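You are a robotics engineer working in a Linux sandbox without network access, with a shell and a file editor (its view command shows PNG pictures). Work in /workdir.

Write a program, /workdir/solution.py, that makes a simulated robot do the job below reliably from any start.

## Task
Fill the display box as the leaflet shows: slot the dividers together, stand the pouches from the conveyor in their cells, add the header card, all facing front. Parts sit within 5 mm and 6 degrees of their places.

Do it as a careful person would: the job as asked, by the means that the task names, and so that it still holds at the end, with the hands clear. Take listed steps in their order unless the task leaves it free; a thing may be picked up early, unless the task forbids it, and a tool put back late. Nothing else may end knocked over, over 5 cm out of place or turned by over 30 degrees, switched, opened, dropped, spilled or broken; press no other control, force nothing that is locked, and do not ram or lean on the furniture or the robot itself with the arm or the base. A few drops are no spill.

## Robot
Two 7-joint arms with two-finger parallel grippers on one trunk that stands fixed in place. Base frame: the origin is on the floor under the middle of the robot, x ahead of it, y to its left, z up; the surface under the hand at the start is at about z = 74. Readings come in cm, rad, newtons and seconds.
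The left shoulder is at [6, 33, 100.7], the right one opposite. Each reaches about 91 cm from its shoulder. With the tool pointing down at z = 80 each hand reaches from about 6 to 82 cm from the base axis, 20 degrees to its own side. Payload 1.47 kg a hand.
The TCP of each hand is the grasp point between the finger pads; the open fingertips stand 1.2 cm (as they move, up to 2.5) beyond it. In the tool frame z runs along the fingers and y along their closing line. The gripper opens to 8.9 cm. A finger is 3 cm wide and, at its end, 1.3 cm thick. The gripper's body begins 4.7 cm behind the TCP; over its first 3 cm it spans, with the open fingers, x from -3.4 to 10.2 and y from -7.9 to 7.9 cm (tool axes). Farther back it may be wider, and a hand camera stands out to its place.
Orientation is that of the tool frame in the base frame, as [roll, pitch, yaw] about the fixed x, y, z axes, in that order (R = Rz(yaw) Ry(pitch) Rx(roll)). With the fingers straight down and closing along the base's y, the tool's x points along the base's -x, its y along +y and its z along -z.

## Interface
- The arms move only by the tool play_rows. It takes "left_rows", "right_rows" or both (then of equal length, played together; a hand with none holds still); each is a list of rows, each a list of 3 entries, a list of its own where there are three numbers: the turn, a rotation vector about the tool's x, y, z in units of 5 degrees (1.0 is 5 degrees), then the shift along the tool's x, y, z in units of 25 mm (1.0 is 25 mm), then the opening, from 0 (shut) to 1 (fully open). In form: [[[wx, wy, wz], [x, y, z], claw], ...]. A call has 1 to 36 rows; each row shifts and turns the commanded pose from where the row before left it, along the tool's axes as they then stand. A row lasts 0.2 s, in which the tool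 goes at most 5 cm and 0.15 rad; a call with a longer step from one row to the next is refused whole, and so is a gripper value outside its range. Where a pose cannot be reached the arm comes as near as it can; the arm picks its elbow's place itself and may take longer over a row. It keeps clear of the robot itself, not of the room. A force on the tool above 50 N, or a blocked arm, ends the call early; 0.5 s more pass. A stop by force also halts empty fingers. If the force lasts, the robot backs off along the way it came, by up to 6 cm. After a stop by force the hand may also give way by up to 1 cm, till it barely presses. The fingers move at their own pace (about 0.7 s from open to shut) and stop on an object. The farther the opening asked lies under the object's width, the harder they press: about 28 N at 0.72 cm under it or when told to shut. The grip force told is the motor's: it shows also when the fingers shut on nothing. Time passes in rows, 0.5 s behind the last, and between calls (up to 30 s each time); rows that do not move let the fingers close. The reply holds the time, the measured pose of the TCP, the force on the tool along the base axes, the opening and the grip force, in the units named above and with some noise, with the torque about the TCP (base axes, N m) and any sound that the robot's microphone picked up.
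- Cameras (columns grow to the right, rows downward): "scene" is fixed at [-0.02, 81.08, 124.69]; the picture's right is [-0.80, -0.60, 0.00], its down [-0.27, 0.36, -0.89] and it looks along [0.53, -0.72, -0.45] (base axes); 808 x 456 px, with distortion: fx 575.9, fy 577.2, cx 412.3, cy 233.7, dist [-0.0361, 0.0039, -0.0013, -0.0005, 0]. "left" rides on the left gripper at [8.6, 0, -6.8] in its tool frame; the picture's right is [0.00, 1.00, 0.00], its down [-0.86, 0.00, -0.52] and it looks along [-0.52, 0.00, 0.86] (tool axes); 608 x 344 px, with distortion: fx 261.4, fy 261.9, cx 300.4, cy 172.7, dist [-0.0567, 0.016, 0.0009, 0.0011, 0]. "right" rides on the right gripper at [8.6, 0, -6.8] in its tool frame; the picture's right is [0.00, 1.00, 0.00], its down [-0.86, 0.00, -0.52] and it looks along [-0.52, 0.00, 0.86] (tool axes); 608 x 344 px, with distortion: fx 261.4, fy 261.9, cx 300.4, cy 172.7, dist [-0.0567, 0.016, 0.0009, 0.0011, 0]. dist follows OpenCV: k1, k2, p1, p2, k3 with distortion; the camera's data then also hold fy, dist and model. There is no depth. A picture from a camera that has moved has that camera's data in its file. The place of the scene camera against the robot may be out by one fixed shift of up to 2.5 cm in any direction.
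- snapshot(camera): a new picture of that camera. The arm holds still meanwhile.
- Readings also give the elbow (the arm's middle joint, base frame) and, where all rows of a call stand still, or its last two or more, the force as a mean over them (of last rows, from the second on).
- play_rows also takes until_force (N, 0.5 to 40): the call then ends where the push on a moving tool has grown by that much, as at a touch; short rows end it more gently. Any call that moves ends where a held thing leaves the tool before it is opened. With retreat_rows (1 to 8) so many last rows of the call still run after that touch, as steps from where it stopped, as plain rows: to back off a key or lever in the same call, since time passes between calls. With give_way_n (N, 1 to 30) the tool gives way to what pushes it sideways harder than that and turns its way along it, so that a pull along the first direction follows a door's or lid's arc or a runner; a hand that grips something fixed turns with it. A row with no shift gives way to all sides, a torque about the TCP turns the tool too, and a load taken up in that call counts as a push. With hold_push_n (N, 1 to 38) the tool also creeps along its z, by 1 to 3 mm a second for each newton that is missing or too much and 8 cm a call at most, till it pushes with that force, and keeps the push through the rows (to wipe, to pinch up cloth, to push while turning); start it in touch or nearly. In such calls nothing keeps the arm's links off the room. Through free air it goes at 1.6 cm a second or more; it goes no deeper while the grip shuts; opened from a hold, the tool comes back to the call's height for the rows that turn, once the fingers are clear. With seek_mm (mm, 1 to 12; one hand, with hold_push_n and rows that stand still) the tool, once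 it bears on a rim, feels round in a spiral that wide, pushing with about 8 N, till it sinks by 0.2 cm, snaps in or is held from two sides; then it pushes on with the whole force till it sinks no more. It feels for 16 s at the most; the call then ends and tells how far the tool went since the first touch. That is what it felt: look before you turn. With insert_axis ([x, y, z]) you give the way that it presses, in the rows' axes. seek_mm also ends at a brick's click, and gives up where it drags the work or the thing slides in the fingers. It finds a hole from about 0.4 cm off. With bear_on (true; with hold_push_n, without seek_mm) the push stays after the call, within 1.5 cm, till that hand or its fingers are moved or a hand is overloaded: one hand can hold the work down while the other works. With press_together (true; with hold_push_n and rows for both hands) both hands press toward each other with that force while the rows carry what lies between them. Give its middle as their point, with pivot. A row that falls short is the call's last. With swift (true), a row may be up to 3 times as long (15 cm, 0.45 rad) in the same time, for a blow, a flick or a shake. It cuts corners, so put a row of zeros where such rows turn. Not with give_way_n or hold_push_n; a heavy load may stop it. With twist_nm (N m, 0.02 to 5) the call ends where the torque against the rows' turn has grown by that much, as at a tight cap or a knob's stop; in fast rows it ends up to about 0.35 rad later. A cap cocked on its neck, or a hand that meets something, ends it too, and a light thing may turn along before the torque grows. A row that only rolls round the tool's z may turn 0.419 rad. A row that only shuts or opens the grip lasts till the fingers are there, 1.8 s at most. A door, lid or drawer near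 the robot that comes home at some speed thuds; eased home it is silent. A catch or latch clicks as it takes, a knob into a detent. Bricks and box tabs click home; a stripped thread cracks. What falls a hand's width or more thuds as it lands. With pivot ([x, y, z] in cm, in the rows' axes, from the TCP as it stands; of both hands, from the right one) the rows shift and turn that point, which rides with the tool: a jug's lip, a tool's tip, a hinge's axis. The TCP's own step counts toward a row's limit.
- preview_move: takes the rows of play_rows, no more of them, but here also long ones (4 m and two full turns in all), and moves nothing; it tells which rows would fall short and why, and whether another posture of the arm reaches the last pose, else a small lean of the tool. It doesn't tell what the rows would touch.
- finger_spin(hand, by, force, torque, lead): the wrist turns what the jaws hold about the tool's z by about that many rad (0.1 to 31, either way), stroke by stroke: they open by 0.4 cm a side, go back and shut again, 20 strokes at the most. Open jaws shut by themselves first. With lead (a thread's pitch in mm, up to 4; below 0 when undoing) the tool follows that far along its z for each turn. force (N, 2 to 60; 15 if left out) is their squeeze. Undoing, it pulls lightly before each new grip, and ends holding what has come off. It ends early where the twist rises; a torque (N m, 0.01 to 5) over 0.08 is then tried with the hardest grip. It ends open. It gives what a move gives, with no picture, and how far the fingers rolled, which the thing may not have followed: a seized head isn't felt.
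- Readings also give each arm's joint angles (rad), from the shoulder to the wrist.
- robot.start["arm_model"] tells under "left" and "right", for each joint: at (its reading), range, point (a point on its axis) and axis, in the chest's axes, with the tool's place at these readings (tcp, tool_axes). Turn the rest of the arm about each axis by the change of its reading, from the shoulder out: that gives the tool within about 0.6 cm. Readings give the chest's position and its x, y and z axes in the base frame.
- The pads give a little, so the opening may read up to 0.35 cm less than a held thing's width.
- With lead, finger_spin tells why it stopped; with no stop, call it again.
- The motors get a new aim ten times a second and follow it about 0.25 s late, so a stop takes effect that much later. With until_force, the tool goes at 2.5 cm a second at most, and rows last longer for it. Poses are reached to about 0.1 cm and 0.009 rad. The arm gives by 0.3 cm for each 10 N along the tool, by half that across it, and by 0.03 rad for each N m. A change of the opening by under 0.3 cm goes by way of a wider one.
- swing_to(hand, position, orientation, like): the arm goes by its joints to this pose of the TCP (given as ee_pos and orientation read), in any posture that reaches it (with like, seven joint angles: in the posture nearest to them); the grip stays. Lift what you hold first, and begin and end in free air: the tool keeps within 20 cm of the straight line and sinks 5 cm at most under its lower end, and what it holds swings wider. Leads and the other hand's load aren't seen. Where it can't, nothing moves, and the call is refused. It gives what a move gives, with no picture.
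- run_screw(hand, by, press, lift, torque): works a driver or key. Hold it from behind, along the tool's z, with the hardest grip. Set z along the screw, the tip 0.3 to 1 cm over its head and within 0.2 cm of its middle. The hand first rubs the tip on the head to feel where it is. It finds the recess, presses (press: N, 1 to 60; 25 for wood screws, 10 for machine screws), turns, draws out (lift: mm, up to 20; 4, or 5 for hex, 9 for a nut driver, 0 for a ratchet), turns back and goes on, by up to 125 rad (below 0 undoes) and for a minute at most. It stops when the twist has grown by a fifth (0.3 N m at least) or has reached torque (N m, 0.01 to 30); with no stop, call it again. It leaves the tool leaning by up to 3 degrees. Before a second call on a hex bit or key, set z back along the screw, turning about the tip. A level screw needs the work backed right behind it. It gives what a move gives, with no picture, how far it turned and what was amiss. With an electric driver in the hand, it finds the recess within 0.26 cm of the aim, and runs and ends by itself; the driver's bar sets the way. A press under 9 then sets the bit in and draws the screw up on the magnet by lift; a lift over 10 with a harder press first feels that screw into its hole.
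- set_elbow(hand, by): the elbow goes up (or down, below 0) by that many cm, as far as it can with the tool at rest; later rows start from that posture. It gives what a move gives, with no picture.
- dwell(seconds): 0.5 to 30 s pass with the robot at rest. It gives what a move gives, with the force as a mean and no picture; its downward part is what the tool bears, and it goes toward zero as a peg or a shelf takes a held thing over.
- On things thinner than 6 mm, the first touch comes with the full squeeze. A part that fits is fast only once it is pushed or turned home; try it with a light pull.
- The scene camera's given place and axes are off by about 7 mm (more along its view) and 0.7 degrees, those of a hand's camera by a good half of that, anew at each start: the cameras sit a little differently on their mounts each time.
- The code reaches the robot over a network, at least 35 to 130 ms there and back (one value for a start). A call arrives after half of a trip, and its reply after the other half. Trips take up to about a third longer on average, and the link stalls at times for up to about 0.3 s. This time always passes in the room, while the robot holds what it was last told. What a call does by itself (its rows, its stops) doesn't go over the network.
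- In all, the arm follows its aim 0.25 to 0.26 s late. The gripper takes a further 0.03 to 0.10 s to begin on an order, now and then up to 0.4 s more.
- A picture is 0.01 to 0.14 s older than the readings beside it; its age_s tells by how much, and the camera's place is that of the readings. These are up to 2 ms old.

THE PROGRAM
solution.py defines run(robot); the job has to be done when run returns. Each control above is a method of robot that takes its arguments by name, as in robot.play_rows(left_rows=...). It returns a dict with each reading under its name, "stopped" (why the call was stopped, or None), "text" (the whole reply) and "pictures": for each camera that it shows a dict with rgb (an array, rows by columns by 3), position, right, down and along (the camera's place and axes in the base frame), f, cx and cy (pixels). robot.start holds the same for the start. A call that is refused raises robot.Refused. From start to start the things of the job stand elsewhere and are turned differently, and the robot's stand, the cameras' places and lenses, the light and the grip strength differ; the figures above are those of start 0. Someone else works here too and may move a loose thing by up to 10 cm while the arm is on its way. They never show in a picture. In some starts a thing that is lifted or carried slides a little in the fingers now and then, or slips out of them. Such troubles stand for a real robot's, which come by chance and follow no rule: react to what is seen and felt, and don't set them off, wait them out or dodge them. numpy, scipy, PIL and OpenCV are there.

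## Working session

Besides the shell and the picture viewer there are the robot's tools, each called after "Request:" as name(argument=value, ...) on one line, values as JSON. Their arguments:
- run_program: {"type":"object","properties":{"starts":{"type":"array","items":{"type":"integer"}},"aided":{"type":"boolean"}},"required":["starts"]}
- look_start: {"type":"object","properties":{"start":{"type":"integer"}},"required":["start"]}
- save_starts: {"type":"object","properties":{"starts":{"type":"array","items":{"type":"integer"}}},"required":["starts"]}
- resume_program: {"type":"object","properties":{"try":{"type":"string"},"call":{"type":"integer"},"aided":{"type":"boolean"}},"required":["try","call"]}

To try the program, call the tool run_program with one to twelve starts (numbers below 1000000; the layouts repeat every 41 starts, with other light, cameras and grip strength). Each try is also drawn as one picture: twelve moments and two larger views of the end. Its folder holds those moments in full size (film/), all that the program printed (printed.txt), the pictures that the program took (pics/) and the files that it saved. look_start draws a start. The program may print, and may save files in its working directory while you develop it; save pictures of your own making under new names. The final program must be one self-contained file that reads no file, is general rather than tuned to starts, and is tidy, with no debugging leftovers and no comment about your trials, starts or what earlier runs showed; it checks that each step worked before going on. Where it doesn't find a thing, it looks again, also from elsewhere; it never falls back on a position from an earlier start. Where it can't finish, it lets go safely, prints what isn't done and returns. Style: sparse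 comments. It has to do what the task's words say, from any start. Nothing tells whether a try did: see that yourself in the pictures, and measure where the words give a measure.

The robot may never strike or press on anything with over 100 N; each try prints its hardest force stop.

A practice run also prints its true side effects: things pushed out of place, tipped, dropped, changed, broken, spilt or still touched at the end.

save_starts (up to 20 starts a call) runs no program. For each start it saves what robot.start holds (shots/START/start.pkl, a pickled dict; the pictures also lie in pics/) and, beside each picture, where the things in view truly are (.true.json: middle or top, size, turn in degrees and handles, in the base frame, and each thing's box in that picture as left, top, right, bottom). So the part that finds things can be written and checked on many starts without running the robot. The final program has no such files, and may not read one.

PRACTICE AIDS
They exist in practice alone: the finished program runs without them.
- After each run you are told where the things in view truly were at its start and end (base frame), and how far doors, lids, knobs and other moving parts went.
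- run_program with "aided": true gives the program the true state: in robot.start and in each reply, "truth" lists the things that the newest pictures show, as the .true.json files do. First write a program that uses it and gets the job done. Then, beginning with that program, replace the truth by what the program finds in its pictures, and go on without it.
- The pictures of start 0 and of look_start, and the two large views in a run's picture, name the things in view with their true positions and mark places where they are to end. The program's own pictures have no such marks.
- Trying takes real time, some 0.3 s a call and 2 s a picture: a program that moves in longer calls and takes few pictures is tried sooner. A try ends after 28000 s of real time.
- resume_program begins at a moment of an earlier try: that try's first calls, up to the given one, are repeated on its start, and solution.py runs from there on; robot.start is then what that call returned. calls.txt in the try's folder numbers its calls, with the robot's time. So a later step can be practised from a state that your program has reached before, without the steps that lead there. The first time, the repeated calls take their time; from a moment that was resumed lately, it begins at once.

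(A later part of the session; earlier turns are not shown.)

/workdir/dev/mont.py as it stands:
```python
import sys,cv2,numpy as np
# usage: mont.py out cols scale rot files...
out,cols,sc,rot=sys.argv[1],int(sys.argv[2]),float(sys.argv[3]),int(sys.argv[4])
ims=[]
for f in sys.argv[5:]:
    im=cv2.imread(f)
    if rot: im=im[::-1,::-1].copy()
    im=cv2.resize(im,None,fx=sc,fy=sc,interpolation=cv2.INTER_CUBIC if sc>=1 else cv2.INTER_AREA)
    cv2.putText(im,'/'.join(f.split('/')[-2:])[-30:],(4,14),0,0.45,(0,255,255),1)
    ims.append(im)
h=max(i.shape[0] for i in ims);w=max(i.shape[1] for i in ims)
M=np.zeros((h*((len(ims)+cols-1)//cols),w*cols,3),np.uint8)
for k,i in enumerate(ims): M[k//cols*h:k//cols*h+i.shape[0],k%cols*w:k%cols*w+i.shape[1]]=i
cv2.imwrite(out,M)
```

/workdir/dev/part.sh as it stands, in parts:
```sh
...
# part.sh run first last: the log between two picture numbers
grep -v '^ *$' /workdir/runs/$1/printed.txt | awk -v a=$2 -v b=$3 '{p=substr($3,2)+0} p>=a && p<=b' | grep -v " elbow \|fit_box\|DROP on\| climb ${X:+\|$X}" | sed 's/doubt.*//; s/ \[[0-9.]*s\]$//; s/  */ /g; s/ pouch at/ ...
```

```bash
cd /workdir; for r in runs/041*; do echo "== $r"; grep -v '^ *$' $r/printed.txt | grep "DROP\|SLIP\|pin_down\|shove\|stroke\|STUCK\|Stopped\|Error\|lower.*header\|put_aside\|plan None\|take False\|BOX\|FAIL" | sed 's/ \[[0-9.]*s\]$//; s/  */ /g; s/ divider at//; s/ pouch at//; s/^ *[0-9.]* c[0-9]* //; s/\[ /[/g; s/ERR \[[^]]*\]//' | grep -v "DROP" | cut -c1-140 | uniq | tail -26; done
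```

```text
== runs/041_start2003
p47 has_lost SLIP teal pouch after 5.7 s, moved [-10.43 -18.77 4.9 ]
p51 pin_down True teal [13.4 12.1 7.4] y-89 t72  dy-0 T72
p53 pin_down False red [24.1 11.7 8.6] y-108 t137  dy-19 T82
p57 pin_down True red [23.6 11.3 7.8] y85 t99  dy174 T82
p67 has_lost SLIP yellow pouch after 8.3 s, moved [-10.72 -40.53 3.21]
p71 pin_down True yellow [2. 0.1 7.8] y-89 t61  dy-0 T61
p93 pin_down True red [23.5 11.2 8. ] y88 t95  dy177 T82
p97 take False right [216. 29. 30.] red [-2.2 25.8 18.4] y-163 t44  dy-179 T135 w3.47 
p100 take False right [216. 29. 30.] red [-2.2 25.8 18.4] y-163 t44  dy-179 T135 w3.47 
p102 put_aside [-4.74 29.14 10.27]
p106 pin_down True red [-1.8 21.1 2.4] y-6 t82  dy-0 T82
p106 relay_plan None
p106 stroke True None at [-7.69 19.41 5.57] [270. -0. -20.] want [-7.68 19.3 5.52] F [-0.8 0.5 0.1]
p106 shove True red [-9.3 21.1 2.4] y-6 t82  dy-10 T95
p108 pin_down True red [-9.9 20.6 1.4] y4 t93  dy0 T95
p130 has_lost SLIP red pouch after 8.1 s, moved [-4.11 8.54 2.06]
p134 pin_down True red [18.6 -43.7 11.5] y-80 t0  dy-0 T0
p146 has_lost SLIP header card after 8.4 s, moved [0.72 -30.18 8.57]
p148 pin_down True header card at [9.2 0.2 10.2] y-90 t0  dy0 T0
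p150 lower -0.06 F[0.5 -0.2 1. ] header card at [7.5 0. 9.3] y-90 t0  dy0 T0 w0.32
== runs/041_start2015
p99 shove False teal [10. 19.9 2.3] y-0 t89  dy-0 T89
p103 pin_down True teal [10. 19.9 2.4] y-1 t88  dy-1 T89
p103 relay_plan None
p103 stroke False stopped in row 6 ( at [10.62 23.51 7.03] [180. -15. 0.] want [10.72 21.7 6.82] F [-2.4 -1.8 2.7]
p103 shove True teal [10. 16.9 2.4] y-1 t88  dy0 T89
p105 pin_down False teal [9.9 18.4 2.3] y-178 t84  dy-177 T89
p109 pin_down True teal [10. 19.9 2.4] y-0 t89  dy1 T89
p109 relay_plan None
p109 stroke False stopped in row 6 ( at [10.78 23.86 7.07] [180. -15. -0.] want [10.68 21.7 6.89] F [-1.7 -1.8 2.4]
p109 shove True teal [10. 16.9 2.4] y-0 t89  dy1 T89
p111 pin_down True teal [10. 19.9 2.4] y-1 t89  dy0 T89
p111 relay_plan None
p111 stroke False stopped in row 5 ( at [10.54 23.87 6.86] [180. -15. 0.] want [10.66 21.67 6.73] F [-2. 0.1 1.9]
p111 shove True teal [10. 16.9 2.4] y-1 t89  dy-1 T89
p113 pin_down False teal [9.9 18.3 2.1] y-175 t83  dy-175 T89
p117 pin_down True teal [10.1 19.9 2.4] y-1 t89  dy-1 T89
p117 relay_plan None
p117 stroke True None at [10.8 20.46 7.38] [180. -15. -20.] want [10.73 20.52 7.33] F [-0.1 0.6 1.5]
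p117 shove True teal [10.1 22.9 1.7] y0 t90  dy1 T89
p119 pin_down False teal [10.9 19.4 2.3] y-4 t89  dy-3 T89
p123 pin_down True teal [10. 19.9 2.4] y-1 t89  dy-0 T89
p123 relay_plan None
p123 stroke True None at [10.5 20.55 7.4 ] [180. -15. -20.] want [10.63 20.47 7.39] F [-0.6 -0.4 -0.1]
p123 shove True teal [10. 22.9 1.7] y-1 t90  dy0 T89
p123 STUCK a teal pouch won't go into its place teal [10. 22.9 1.7] y-1 t90  dy0 T89
Stopped: a teal pouch won't go into its place
== runs/041_start2025
p24 play left FAIL stopped in row 12 (left hand): the force on the tool changed by as much as was asked; the commanded pose now lies on the 
p47 has_lost SLIP yellow pouch after 8.6 s, moved [-13.09 -39.74 1.45]
p49 pin_down False yellow [4.3 -0.1 5.9] y118 t30  dy-152 T84
p53 pin_down True yellow [1.8 -0.1 7.4] y-90 t84  dy0 T84
p63 has_lost SLIP teal pouch after 8.4 s, moved [-15.95 6.86 7.37]
p67 pin_down True teal [-3.1 7.6 7.5] y-90 t81  dy0 T81
p83 has_lost SLIP yellow pouch after 7.6 s, moved [-20.3 13.14 6.6 ]
p97 STUCK a yellow pouch is not in sight yellow [-2.7 0.1 18.1] y-90 t0  dy-0 T0
Stopped: a yellow pouch is not in sight
== runs/041_start2047
p47 has_lost SLIP yellow pouch after 5.5 s, moved [-5.5 -23.48 4.1 ]
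p51 pin_down True yellow [14.1 19.1 11.5] y-95 t0  dy-1 T0
p58 has_lost SLIP teal pouch after 5.8 s, moved [-2.14 0.47 2.06]
p62 pin_down True teal [17. -1. 11.5] y170 t0  dy0 T0
p71 take False left [86. -0. 0.] red [18. 8.6 11.5] y-94 t0  dy0 T0 w3.49 
p74 has_lost SLIP red pouch after 5.2 s, moved [-10.42 -13.64 8.26]
p78 pin_down True red [13.8 -3.1 7.5] y-91 t71  dy-1 T71
p88 has_lost SLIP yellow pouch after 6.6 s, moved [-20.79 -5.6 1.87]
p92 pin_down True yellow [-1.4 -17.3 5.5] y-91 t0  dy-1 T0
p122 has_lost SLIP header card after 7.7 s, moved [3.13 -28.39 6.5 ]
p126 pin_down True header card at [14.1 2.2 7.9] y-90 t29  dy0 T29
p128 lower -0.03 F[-0.7 -0.8 6.6] header card at [7.6 -0.1 9.4] y-90 t1  dy0 T1 w0.26
== runs/041_start2061
p47 pin_down True teal [0.2 8.9 7. ] y-94 t101  dy0 T101
p51 play right FAIL None want [48.84 -34.69 91.47 181.26 -3.35 42.89] off [-0.01 -0.06 -0.01 -2.59 -1.81 -0.12] spare 21.3 roll 44/39 bend 8
p75 has_lost SLIP yellow pouch after 8.1 s, moved [-17.84 11.62 1.37]
p77 pin_down True yellow [1.6 -0.6 5.5] y95 t162  dy-176 T43
p77 relay_plan None
p77 stroke True None at [1.19 0.28 12.68] [180. -0. -0.] want [1.19 0.3 12.84] F [0.3 0.9 -0.7]
p77 shove True yellow [1.6 1.4 5.5] y95 t162  dy-176 T43
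p79 pin_down True yellow [2.8 -0.2 8.5] y-89 t43  dy0 T43
p95 has_lost SLIP teal pouch after 7.1 s, moved [-21.94 15.54 2.18]
p99 pin_down True teal [-4.3 -6.4 8. ] y-90 t49  dy-1 T49
p100 take False right [270. -39. -0.] teal [-4.3 -6.4 8. ] y-90 t49  dy-1 T49 w3.46 
p102 pin_down True teal [-4.1 -6.4 7.8] y-91 t50  dy-2 T49
p103 take False right [269. -40. -0.] teal [-4.1 -6.4 7.8] y-91 t50  dy-2 T49 w3.43 
p105 pin_down True teal [-4.3 -6.4 7.9] y-90 t49  dy-1 T49
p106 take False right [270. -39. 0.] teal [-4.3 -6.4 7.9] y-90 t49  dy-1 T49 w3.48 
p108 pin_down True teal [-4.2 -6.4 7.9] y-89 t49  dy-0 T49
p109 take False right [270. -34. 1.] teal [-4.2 -6.4 7.9] y-89 t49  dy-0 T49 w3.55 
p111 pin_down True teal [-4.2 -6.5 7.9] y-91 t49  dy-2 T49
p118 has_lost SLIP yellow pouch after 6.1 s, moved [-16.51 15.28 2.06]
p122 pin_down True yellow [9.6 -23. 4.2] y-89 t59  dy0 T58
p126 play right FAIL None want [61.32 -25.44 91.72 187.59 -12.09 55.04] off [-0.04 0.05 0.05 2.91 2.29 0.7 ] spare 6.4 roll 37/34 bend 102/9
p126 play right FAIL None want [61.28 -25.39 93.27 190.49 -9.8 55.74] off [0.08 -0.18 -0.1 -2.77 -2.17 -0.66] spare 6.2 roll 34/31 bend 103/
p132 has_lost SLIP red pouch after 5.8 s, moved [-17.64 22.49 2.07]
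p136 pin_down True red [6.5 -24. 5.5] y-90 t0  dy1 T0
p148 take False right [83. 0. 0.] teal [4.4 7.8 5.9] y-97 t0  dy1 T0 w3.49 
p169 lower -0.02 F[-0.3 -0.1 1.3] header card at [7.6 0.1 9.4] y-90 t0  dy-0 T0 w0.26
```

```bash
cd /workdir; f(){ grep -v '^ *$' runs/$1/printed.txt | sed 's/ \[[0-9.]*s\]$//; s/  */ /g; s/ divider at//; s/ pouch at//; s/^ *[0-9.]* c[0-9]* //; s/\[ /[/g; s/doubt.*//'; }; f 041_start2015 | grep -v "elbow\|relay_plan\|search" | sed -n '/DROP/,$p' | head -24 | cut -c1-150; echo; f 041_start2047 | grep "^p7[01] " | cut -c1-150;  f 041_start2061 | grep "^p10[0-3] \|^p14[5-9] \|^p15" | grep -v "elbow\|lower\|carry"| cut -c1-150; f 041_start2025 | grep "^p8[3-9]\|^p9" | cut -c1-150 | head; python3 dev/mont.py /tmp/m.png 2 1 0 runs/041_start2015/p10[23].png runs/041_start2025/p08[45].png
```

```text
p35 DROP on purpose
p35 has_lost SLIP red pouch after 5.5 s, moved [-12.37 -9.98 4.55]
p35 carry False red [5.4 8.6 16. ] y-90 t0 ERR [5.88 -2.07 8.95] dy1 T100 w0.0
p39 pin_down True red [-0.6 10.5 7. ] y-91 t100 ERR [-0.11 -0.08 -0.07] dy0 T100
p39 locate red [-0.6 10.5 7. ] y-91 t100 ERR [-0.11 -0.08 -0.07] dy0 T100 
p40 take True left [179. 10. 1.] red [-0.6 10.5 7. ] y-91 t100 ERR [-0.31 0.02 -0.07] dy0 T100 w4.67 
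p40 carry True red [-4.2 17.2 14.7] y19 t49 ERR [0.02 -0.28 0.27] dy0 T50 w4.42
p42 check_hold red [-4.2 17.2 14.6] y19 t49 ERR [0.05 -0.22 0.24] dy0 T50
p43 take True right [203. 5. 49.] red [-4.2 17.2 14.6] y19 t49 ERR [0.05 -0.32 0.34] dy0 T49 w0.5 
p43 carry True red [4.7 -7.8 12.9] y-90 t0 ERR [-0.03 0.01 0.34] dy0 T0 w0.24
p44 lower 0.48 F[0.3 1. 0.8] red [4.8 -8. 6.3] y-90 t0 ERR [0.03 0.01 0.38] dy-0 T0 w0.24
p46 locate red [4.8 -8.1 5.9] y-90 t0 ERR [0.09 -0.07 -0.05] dy0 T0 
p46 FITTED red [4.8 -8.1 5.9] y-90 t0 ERR [0.09 -0.07 -0.05] dy0 T0
p48 locate teal [18.9 27.8 11.5] y-90 t0 ERR [0.12 -0.07 -0. ] dy0 T0 
p49 take True left [90. -5. 0.] teal [18.9 27.8 11.5] y-90 t0 ERR [0.02 -0.07 -0. ] dy0 T0 w0.24 
p49 DROP on purpose
p49 has_lost SLIP teal pouch after 5.5 s, moved [-11.35 -15.9 2.71]
p49 carry False teal [7.6 11.8 14.2] y-90 t0 ERR [-11.02 2.91 2.72] dy-45 T0 w0.0
p53 pin_down False teal [10.3 22.6 2.3] y-176 t82 ERR [0.26 -1.51 -0.1 ] dy-176 T89
p55 pin_down True teal [10.1 22.6 2.8] y-176 t82 ERR [0.08 -1.52 0.41] dy-176 T89
p55 locate teal [10.1 22.6 2.8] y-176 t82 ERR [0.08 -1.52 0.41] dy-176 T89 
p55 stroke True None at [10.81 23.74 7.43] [180. -15. 20.] want [10.94 23.72 7.37] F [0. -0.2 0.4]
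p55 shove True teal [10.1 19.1 2.8] y-176 t82 ERR [0.17 -4.62 0.41] dy-175 T89
p57 pin_down False teal [10.2 22.2 1.9] y178 t88 ERR [0.29 -1.51 -0.51] dy179 T89

p70 locate teal [4.7 7.9 5.8] y-89 t0 ERR [-0.05 0.01 -0.05] dy1 T0 
p71 has_stayed NO red [18. 8.6 11.5] y-94 t0 ERR [-0.09 0.02 -0. ] dy0 T0 [1205.87 0.83]
p71 take False left [86. -0. 0.] red [18. 8.6 11.5] y-94 t0 ERR [-0.09 0.02 -0. ] dy0 T0 w3.49 
p100 has_stayed NO teal [-4.3 -6.4 8. ] y-90 t49 ERR [-0.06 0.04 0.06] dy-1 T49 [734.1 0.39]
p100 take False right [270. -39. -0.] teal [-4.3 -6.4 8. ] y-90 t49 ERR [-0.06 0.04 0.06] dy-1 T49 w3.46 
p102 pin_down True teal [-4.1 -6.4 7.8] y-91 t50 ERR [0.13 0.02 -0.06] dy-2 T49
p102 locate teal [-4.1 -6.4 7.8] y-91 t50 ERR [0.13 0.02 -0.06] dy-2 T49 
p103 has_stayed NO teal [-4.1 -6.4 7.8] y-91 t50 ERR [0.13 0.02 -0.06] dy-2 T49 [727.77 0.1 ]
p103 take False right [269. -40. -0.] teal [-4.1 -6.4 7.8] y-91 t50 ERR [0.13 0.02 -0.06] dy-2 T49 w3.43 
p147 locate teal [4.4 7.8 5.9] y-97 t0 ERR [-0.11 -0.09 -0.05] dy1 T0 
p148 has_stayed NO teal [4.4 7.8 5.9] y-97 t0 ERR [-0.11 -0.09 -0.05] dy1 T0 [1151.65 0.31]
p148 take False right [83. 0. 0.] teal [4.4 7.8 5.9] y-97 t0 ERR [-0.11 -0.09 -0.05] dy1 T0 w3.49 
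p150 locate teal [4.5 7.8 5.9] y-97 t0 ERR [-0.05 -0.14 -0.05] dy1 T0 
p151 take True left [263. 5. 0.] teal [4.5 7.8 5.9] y-97 t0 ERR [-0.05 -0.04 -0.05] dy-0 T0 w0.18 
p154 locate teal [4.6 7.9 5.8] y-89 t0 ERR [-0.06 -0.04 -0.05] dy1 T0 
p154 FITTED teal [4.6 7.9 5.8] y-89 t0 ERR [-0.06 -0.04 -0.05] dy1 T0
p156 locate yellow [4.6 -0.6 5.8] y-67 t0 ERR [-0. 0.01 -0.05] dy-1 T0 
p157 take True left [114. -0. -0.] yellow [4.6 -0.6 5.8] y-67 t0 ERR [-0.1 -0.09 -0.05] dy-1 T0 w0.24 
p83 take True right [80. -0. 0.] yellow [17.6 -13.2 11.5] y-100 t0 ERR [-0. -0.02 0. ] dy-0 T0 w0.25 
p83 DROP on purpose
p83 HEARD ['heard: thud, thud']
p83 has_lost SLIP yellow pouch after 7.6 s, moved [-20.3 13.14 6.6 ]
p83 carry False yellow [-2.7 0.1 18.1] y-90 t0 ERR [-7.49 0.24 12.16] dy-0 T0 w0.0
p85 search 2 [4.1 3.3 6.8] t40 | 2 [3.4 4.4 6. ] t14 TRUE ['[-20.6 0.3 -68.2] y45 T99']
p86 elbow {'hand': 'right', 'by': 30} [-7.69, -35.26, 126.91]
p89 search 0 [5. -0.3 6.3] t2 | -1 [5.2 -4.9 6.3] t13 TRUE ['[-20.6 0.3 -68.2] y45 T99']
p92 elbow {'hand': 'right', 'by': 30} [17.15, -24.13, 126.45]
p94 elbow {'hand': 'right', 'by': 30} [-12.83, -28.88, 123.42]
```

View /tmp/m.png

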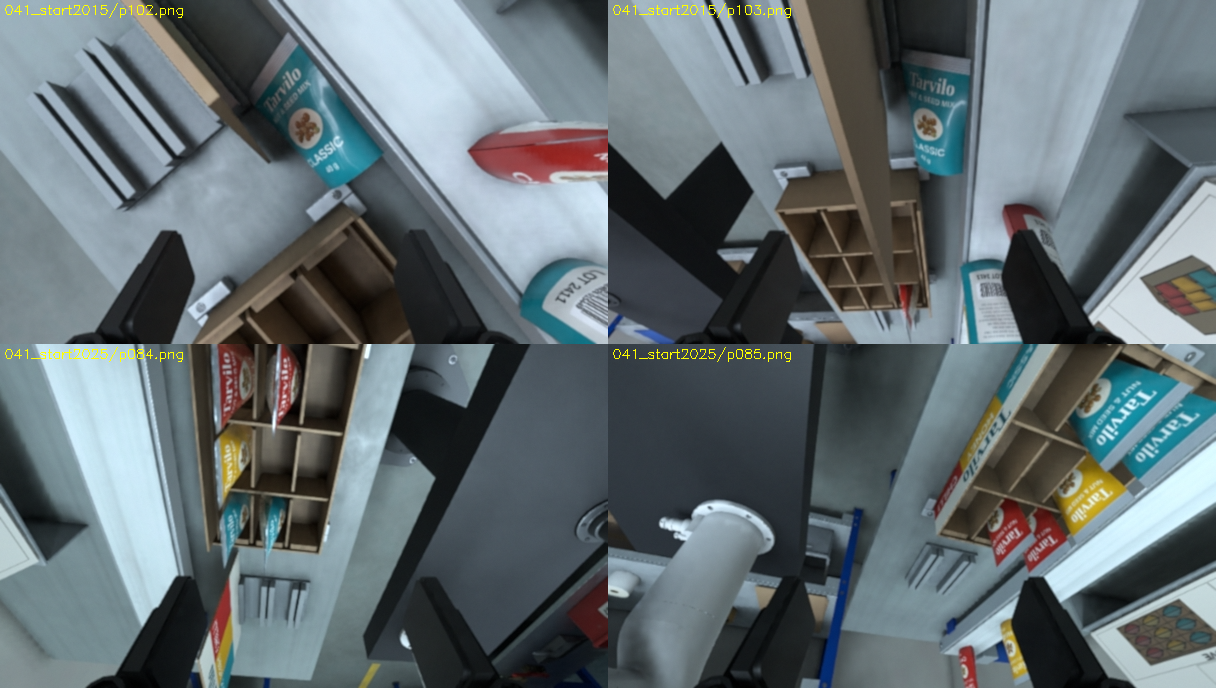

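```bash
cd /workdir && wc -l src/*.py && cat src/e_plan.py
```

```text
   135 src/a_shape.py
   171 src/b_things.py
   381 src/c_see.py
   155 src/d_arm.py
   213 src/e_plan.py
   348 src/f_job.py
   507 src/g_job.py
  1910 total
MARGIN = 1.3


def clearance(blocks, poses, obstacles):
    poses = np.reshape(poses, (-1, 6))
    return blocks.room(poses[:, :3], attitude(poses), obstacles)


class Router:
    """Free ways for the hand's blocks from start to end. toll(points) makes some places dearer."""

    def __init__(self, arm, start, end, blocks, obstacles, toll=None):
        self.arm, self.ends, self.blocks, self.obstacles = arm, np.array([start, end]), blocks, obstacles
        self.room = clearance(blocks, self.ends, obstacles)
        self.strain = max(0, arm.strain(self.ends).max() + 0.3)
        self.toll = toll or (lambda points: np.ones(points.shape[:-1]))
        self.grace = 0

    def allows(self, poses, gaps):
        """Within the grace distance of an end that is itself tight, the way may be as tight."""
        away = np.linalg.norm(poses[..., None, :3] - self.ends[:, :3], axis=-1)
        needed = self.room - 0.1 + np.clip(0.3 - self.room, 0, 0.3 * away) + 0.2 * np.maximum(away - self.grace, 0)
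        ok = gaps >= np.minimum(needed.min(-1), MARGIN)
        if ok.any():
            ok[ok] = self.arm.strain(poses[ok]) <= self.strain
        return ok

    def is_free(self, a, b):
        poses = between(a, b, 1.2, 5)
        return self.allows(poses, clearance(self.blocks, poses, self.obstacles)).all()

    def free_points(self, ticks, angles):
        points = lattice(ticks)
        gaps = self.blocks.placed(np.zeros(3), attitude(angles)).gap_field(self.obstacles, ticks)
        return self.allows(np.concatenate([points, np.broadcast_to(angles, points.shape)], -1), gaps)

    def cheapest(self, spare):
        """Through a grid: at the first attitude, then turning on the spot, then at the last one."""
        low, high = self.ends[:, :3].min(0) - [spare + 4, spare, 0], self.ends[:, :3].max(0) + [spare / 2, spare, spare + 4]
        ticks = [np.union1d(np.arange(low[k] + 0.01, high[k], 1.7), self.ends[:, k]) for k in range(3)]
        points = lattice(ticks)
        free = np.array([self.free_points(ticks, end[3:]) for end in self.ends])
        nodes = np.full(free.shape, -1)
        nodes[free] = np.arange(free.sum())
        poses = np.concatenate([np.c_[points[f], np.tile(end[3:], (f.sum(), 1))] for f, end in zip(free, self.ends)])
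        turning = free[:, ::2, ::2, ::2].all(0)
        for pose in between(np.r_[0, 0, 0, self.ends[0, 3:]], np.r_[0, 0, 0, self.ends[1, 3:]], 1, 15)[:-1]:
            turning &= self.free_points([t[::2] for t in ticks], pose[3:])
        links = [nodes[:, ::2, ::2, ::2][:, turning]]
        for step in list(itertools.product((-1, 0, 1), repeat=3))[:13]:
            pair = np.array([nodes[(..., *(slice(max(s * d, 0), min(s * d, 0) or None) for d in step))] for s in (1, -1)])
            links.append(pair[:, (pair >= 0).all(0)])
        a, b = np.concatenate(links, 1)
        costs = np.linalg.norm(poses[a, :3] - poses[b, :3], axis=1) * self.toll(poses[:, :3])[a] + 1e-3
        first, node = (nodes[(e, *(np.searchsorted(ticks[k], self.ends[e, k]) for k in range(3)))] for e in (0, 1))
        before = dijkstra(coo_matrix((costs, (a, b)), (len(poses),) * 2), False, first, return_predecessors=True)[1]
        path = []
        while node >= 0:
            path.insert(0, node)
            node = before[node]
        return poses[path] if path[:1] == [first] else None

    def price(self, poses):
        return np.linalg.norm(np.diff(poses[:, :3], axis=0), axis=1) @ self.toll(poses[1:, :3])

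    def corners(self):
        """The way as a few straight legs, or None."""
        level = [raised(end, self.ends[:, 2].max() + 0.8 - end[2]) for end in self.ends]
        for self.grace, way in itertools.product((2.5, 9), (self.ends, [self.ends[0], *level, self.ends[1]])):
            if all(map(self.is_free, way, way[1:])):
                return list(way[1:])
        for self.grace, spare in ((2.5, 9), (9, 9), (9, 22)):
            path = self.cheapest(spare)
            if path is not None:
                break
        else:
            return None
        corners, i = [], 0
        while i < len(path) - 1:
            i = next((j for j in range(len(path) - 1, i + 1, -1)
                      if self.price(np.vstack([path[i], between(path[i], path[j], 1.7, 360)])) < 1.1 * self.price(path[i:j + 1]) + 1
                      and self.is_free(path[i], path[j])), i + 1)
            corners.append(path[i])
        return corners


def viewpoints(arm, partner, thing, distances, obstacles, screens, unlike, rng):
    """Poses from which the arm's camera shows the thing well, and not as the pictures in unlike do: (merit, pose)."""
    n = 700
    R = attitude(np.c_[rng.uniform(0, 360, n), rng.uniform(-28, 30, n), np.zeros(n)])
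    sight = unit(np.c_[np.full(n, -0.35), rng.uniform(-0.7, 0.7, n), np.ones(n)]) * rng.uniform(*distances, (n, 1))
    poses = arm.poses(thing.p - (R @ (arm.camera + sight)[..., None])[..., 0], R)
    poses = poses[(arm.strain(poses) < -0.5) & (arm.posture(poses)[0] < 40)]
    if len(poses):
        poses = poses[clearance(hand_blocks(FULL_OPEN), poses, obstacles) > MARGIN + 0.3]
    if not len(poses):
        return []
    R = attitude(poses)
    eyes = poses[:, :3] + R @ arm.camera
    k = rng.permutation(len(thing.point))[:48]
    rays = thing.world(thing.point[k]) - eyes[:, None]
    distance, rays = np.linalg.norm(rays, axis=2), unit(rays)
    q = rays @ R
    framed = (q[..., 0] < -0.02 * q[..., 2]) & (q[..., 0] > -0.78 * q[..., 2]) & (np.abs(q[..., 1]) < q[..., 2] - 0.4 * q[..., 0])
    shown = framed & (screens.hit(eyes[:, None], rays) > distance - 0.9)
    size = shown * thing.area[k] * np.maximum(-(rays * (thing.normal[k] @ thing.R.T)).sum(2), 0) / distance
    merit = np.log(size.sum(1) + 1e-3) + 4 * framed.mean(1) - 0.15 * np.maximum(arm.strain(poses) + 3, 0)
    merit -= 0.01 * np.linalg.norm(poses[:, :3] - arm.aim[:3], axis=1) + 0.002 * np.abs(poses[:, 3:] - arm.aim[3:]).sum(1)
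    wrists = backed(poses, arm.hand_length)[:, 1] - backed(partner.aim, partner.hand_length)[1]
    merit -= 0.2 * np.maximum(12 - arm.side * wrists, 0) * bool(partner.load)
    for picture in unlike:
        merit -= 2 * np.exp(-(1 - unit(eyes - thing.p) @ unit(picture.frame()[0] - thing.p)) / 0.15)
    return [(merit[k], poses[k]) for k in np.argsort(-merit)[:5]]


class Grasps:
    """Ways to grip a part, from rows of (the tool's pose in the part's frame as it comes, the same once it holds, cost).

    width: what the fingers then hold. openings: those to come with. plunge: how much deeper to go, till the fingertips touch.
    """

    def __init__(self, rows, width, openings, plunge=0.0):
        self.p, self.R, self.held_p, self.held_R, self.cost = map(np.array, zip(*((*a, *b, cost) for a, b, cost in rows)))
        self.width, self.openings, self.plunge = width, openings, plunge

    def __getitem__(self, k):
        some = copy.copy(self)
        some.p, some.R, some.held_p, some.held_R, some.cost = (a[k] for a in (self.p, self.R, self.held_p, self.held_R, self.cost))
        return some

    def frames(self, p, R):
        return p + (R @ self.p[..., None])[..., 0], R @ self.R

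    def poses(self, arm, p, R):
        return arm.poses(*self.frames(p, R))

    def opening(self, p, R, obstacles, margin=0.2):
        """For each, the widest opening with which the hand can come to the part there; 0 if there is none."""
        p, R = self.frames(p, R)
        widest = np.zeros(len(p))
        left = np.flatnonzero(hand_blocks(self.width).room(p, R, obstacles) > margin - 0.18)
        for width in sorted(self.openings, reverse=True):
            k = left[widest[left] == 0]
            for back in (0, 2, 4):
                k = k[hand_blocks(width).room(p[k] - back * R[k, :, 2], R[k], obstacles) > margin]
            widest[k] = width
        return widest


def pinch(point, inward, tilt, yaw, depth, skew=0):
    """The tool's pose with its fingers on both faces, that deep over the edge at point, as it comes and once it holds.

    inward is an angle from down. Fingers that come askew to the faces swing the part into line as they lift it.
    """
    edge = turn("x", inward)
    half = (depth - np.sin(np.radians(abs(tilt)))) / 2
    frames = [edge @ turn("y", angle) @ attitude([yaw, tilt, 0]) for angle in (skew, 0)]
    return [(point - edge @ UP * half + R[:, 2] * (half / np.cos(np.radians(tilt)) - finger_tip(0)), R) for R in frames]


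@functools.lru_cache(None)
def top_pinches(kind):
    """The grasps with which a part goes into its place."""
    pouch, half = kind == "pouch", make_part(kind).half
    sides = (0, -1.7, 1.7) if pouch else np.arange(-2, 3) * ROW_PITCH
    rows = [(*pinch(np.array([0, y, half[2]]), 0, tilt, yaw, depth), 0.05 * abs(tilt) + 2 * bool(y) + 0.1 * abs(y) + 3 - depth)
            for y, tilt, yaw, depth in itertools.product(sides, range(-35, 36, 5), (90, 270), (1.55,) if pouch else (3.2, 1.9))
            if abs(y) < half[1] - 1.5]
    return Grasps(rows, 0.3, (3.5, 2.2) if pouch else (2.0, 1.4))


def edge_pinches(thing, skew, depths, openings):
    """The fingers on both faces: anywhere round a card's edge, or on a pouch's seal."""
    _, y, z = thing.half
    if thing.kind == "pouch":
        spots = [((0, s * y, z + 0.1), -90 * s) for s in (-1, 1)] + [((0, s * (y - 0.6), z), 0) for s in (-1, 1)]
    else:
        spots = [((0, u, s * z), 90 - 90 * s) for s in (-1, 1) for u in np.linspace(0.8 - y, y - 0.8, int(1.6 * y))]
        spots += [((0, s * y, v), -90 * s) for s in (-1, 1) for v in np.linspace(0.8 - z, z - 0.8, int(z))]
    tilts = range(-30, 31, 15) if skew else range(-60, 61, 15)
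    rows = [(*pinch(np.array(point), inward, tilt, yaw, depth, angle), 0.03 * abs(tilt) + 0.1 * np.linalg.norm(point) + 3 - depth + skew / 15)
            for (point, inward), tilt, yaw, depth, angle in itertools.product(spots, tilts, (90, 270), depths, {skew, -skew})]
    return Grasps(rows, 0.3, openings)


def clamps(width, closing, spots, depths, openings, plunge=0.0):
    """The fingers on two opposite sides of a part that is that wide along its closing axis, from all round."""
    base = {"x": turn("z", 90), "y": EYE3, "z": turn("x", 90)}[closing]
    rows = []
    for spot, depth, flip, angle in itertools.product(spots, depths, (0, 180), range(0, 360, 15)):
        R = base @ turn("y", angle) @ turn("z", flip)
        pose = spot + R[:, 2] * (depth - finger_tip(width)), R
        if not plunge or abs(R[0, 2]) > (0.99 if depth < 0.5 else 0.7):
            rows.append((pose, pose, 3 - depth + 0.1 * np.linalg.norm(spot)))
    return Grasps(rows, width, openings, plunge)


@functools.lru_cache(None)
def rescue_grasps(kind):
    """Sets of grasps for a part that has fallen."""
    thing = make_part(kind)
    if kind == "pouch":
        sets = [edge_pinches(thing, 0, (1.7,), (3.5, 2.2, 1.4)), edge_pinches(thing, 25, (1.7,), (3.5, 2.4)),
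                edge_pinches(thing, 45, (1.9, 1.2), (3.5, 2.6)),
                clamps(4.7, "y", [z * UP for z in (-3, -1, 1)], (0.5, 0.9, 1.8), (FULL_OPEN, 7.8)),
                clamps(3.2, "x", [-3.2 * UP], (0.4, 1.5), (5.5, 4.4))]
    else:
        sets = [edge_pinches(thing, 0, (3, 1.7, 0.55), (3.5, 2.2, 1.4)), edge_pinches(thing, 17, (2,), (3.5, 2.0)),
                edge_pinches(thing, 32, (2,), (3.5, 2.5)), edge_pinches(thing, 47, (2.4,), (4.2, 3.3))]
    if "divider" in kind:
        spots = [y * EYE3[1] for y in np.linspace(1 - thing.half[1], thing.half[1] - 1, 11)]
        sets.append(clamps(2 * thing.half[2], "z", spots, (-0.35, 0.3, 1.2), (6.8, 6.2), 0.8))
    return [grasps[wrist_blocks(grasps.width).room(grasps.p, grasps.R, thing.blocks) > 0.3] for grasps in sets]
```

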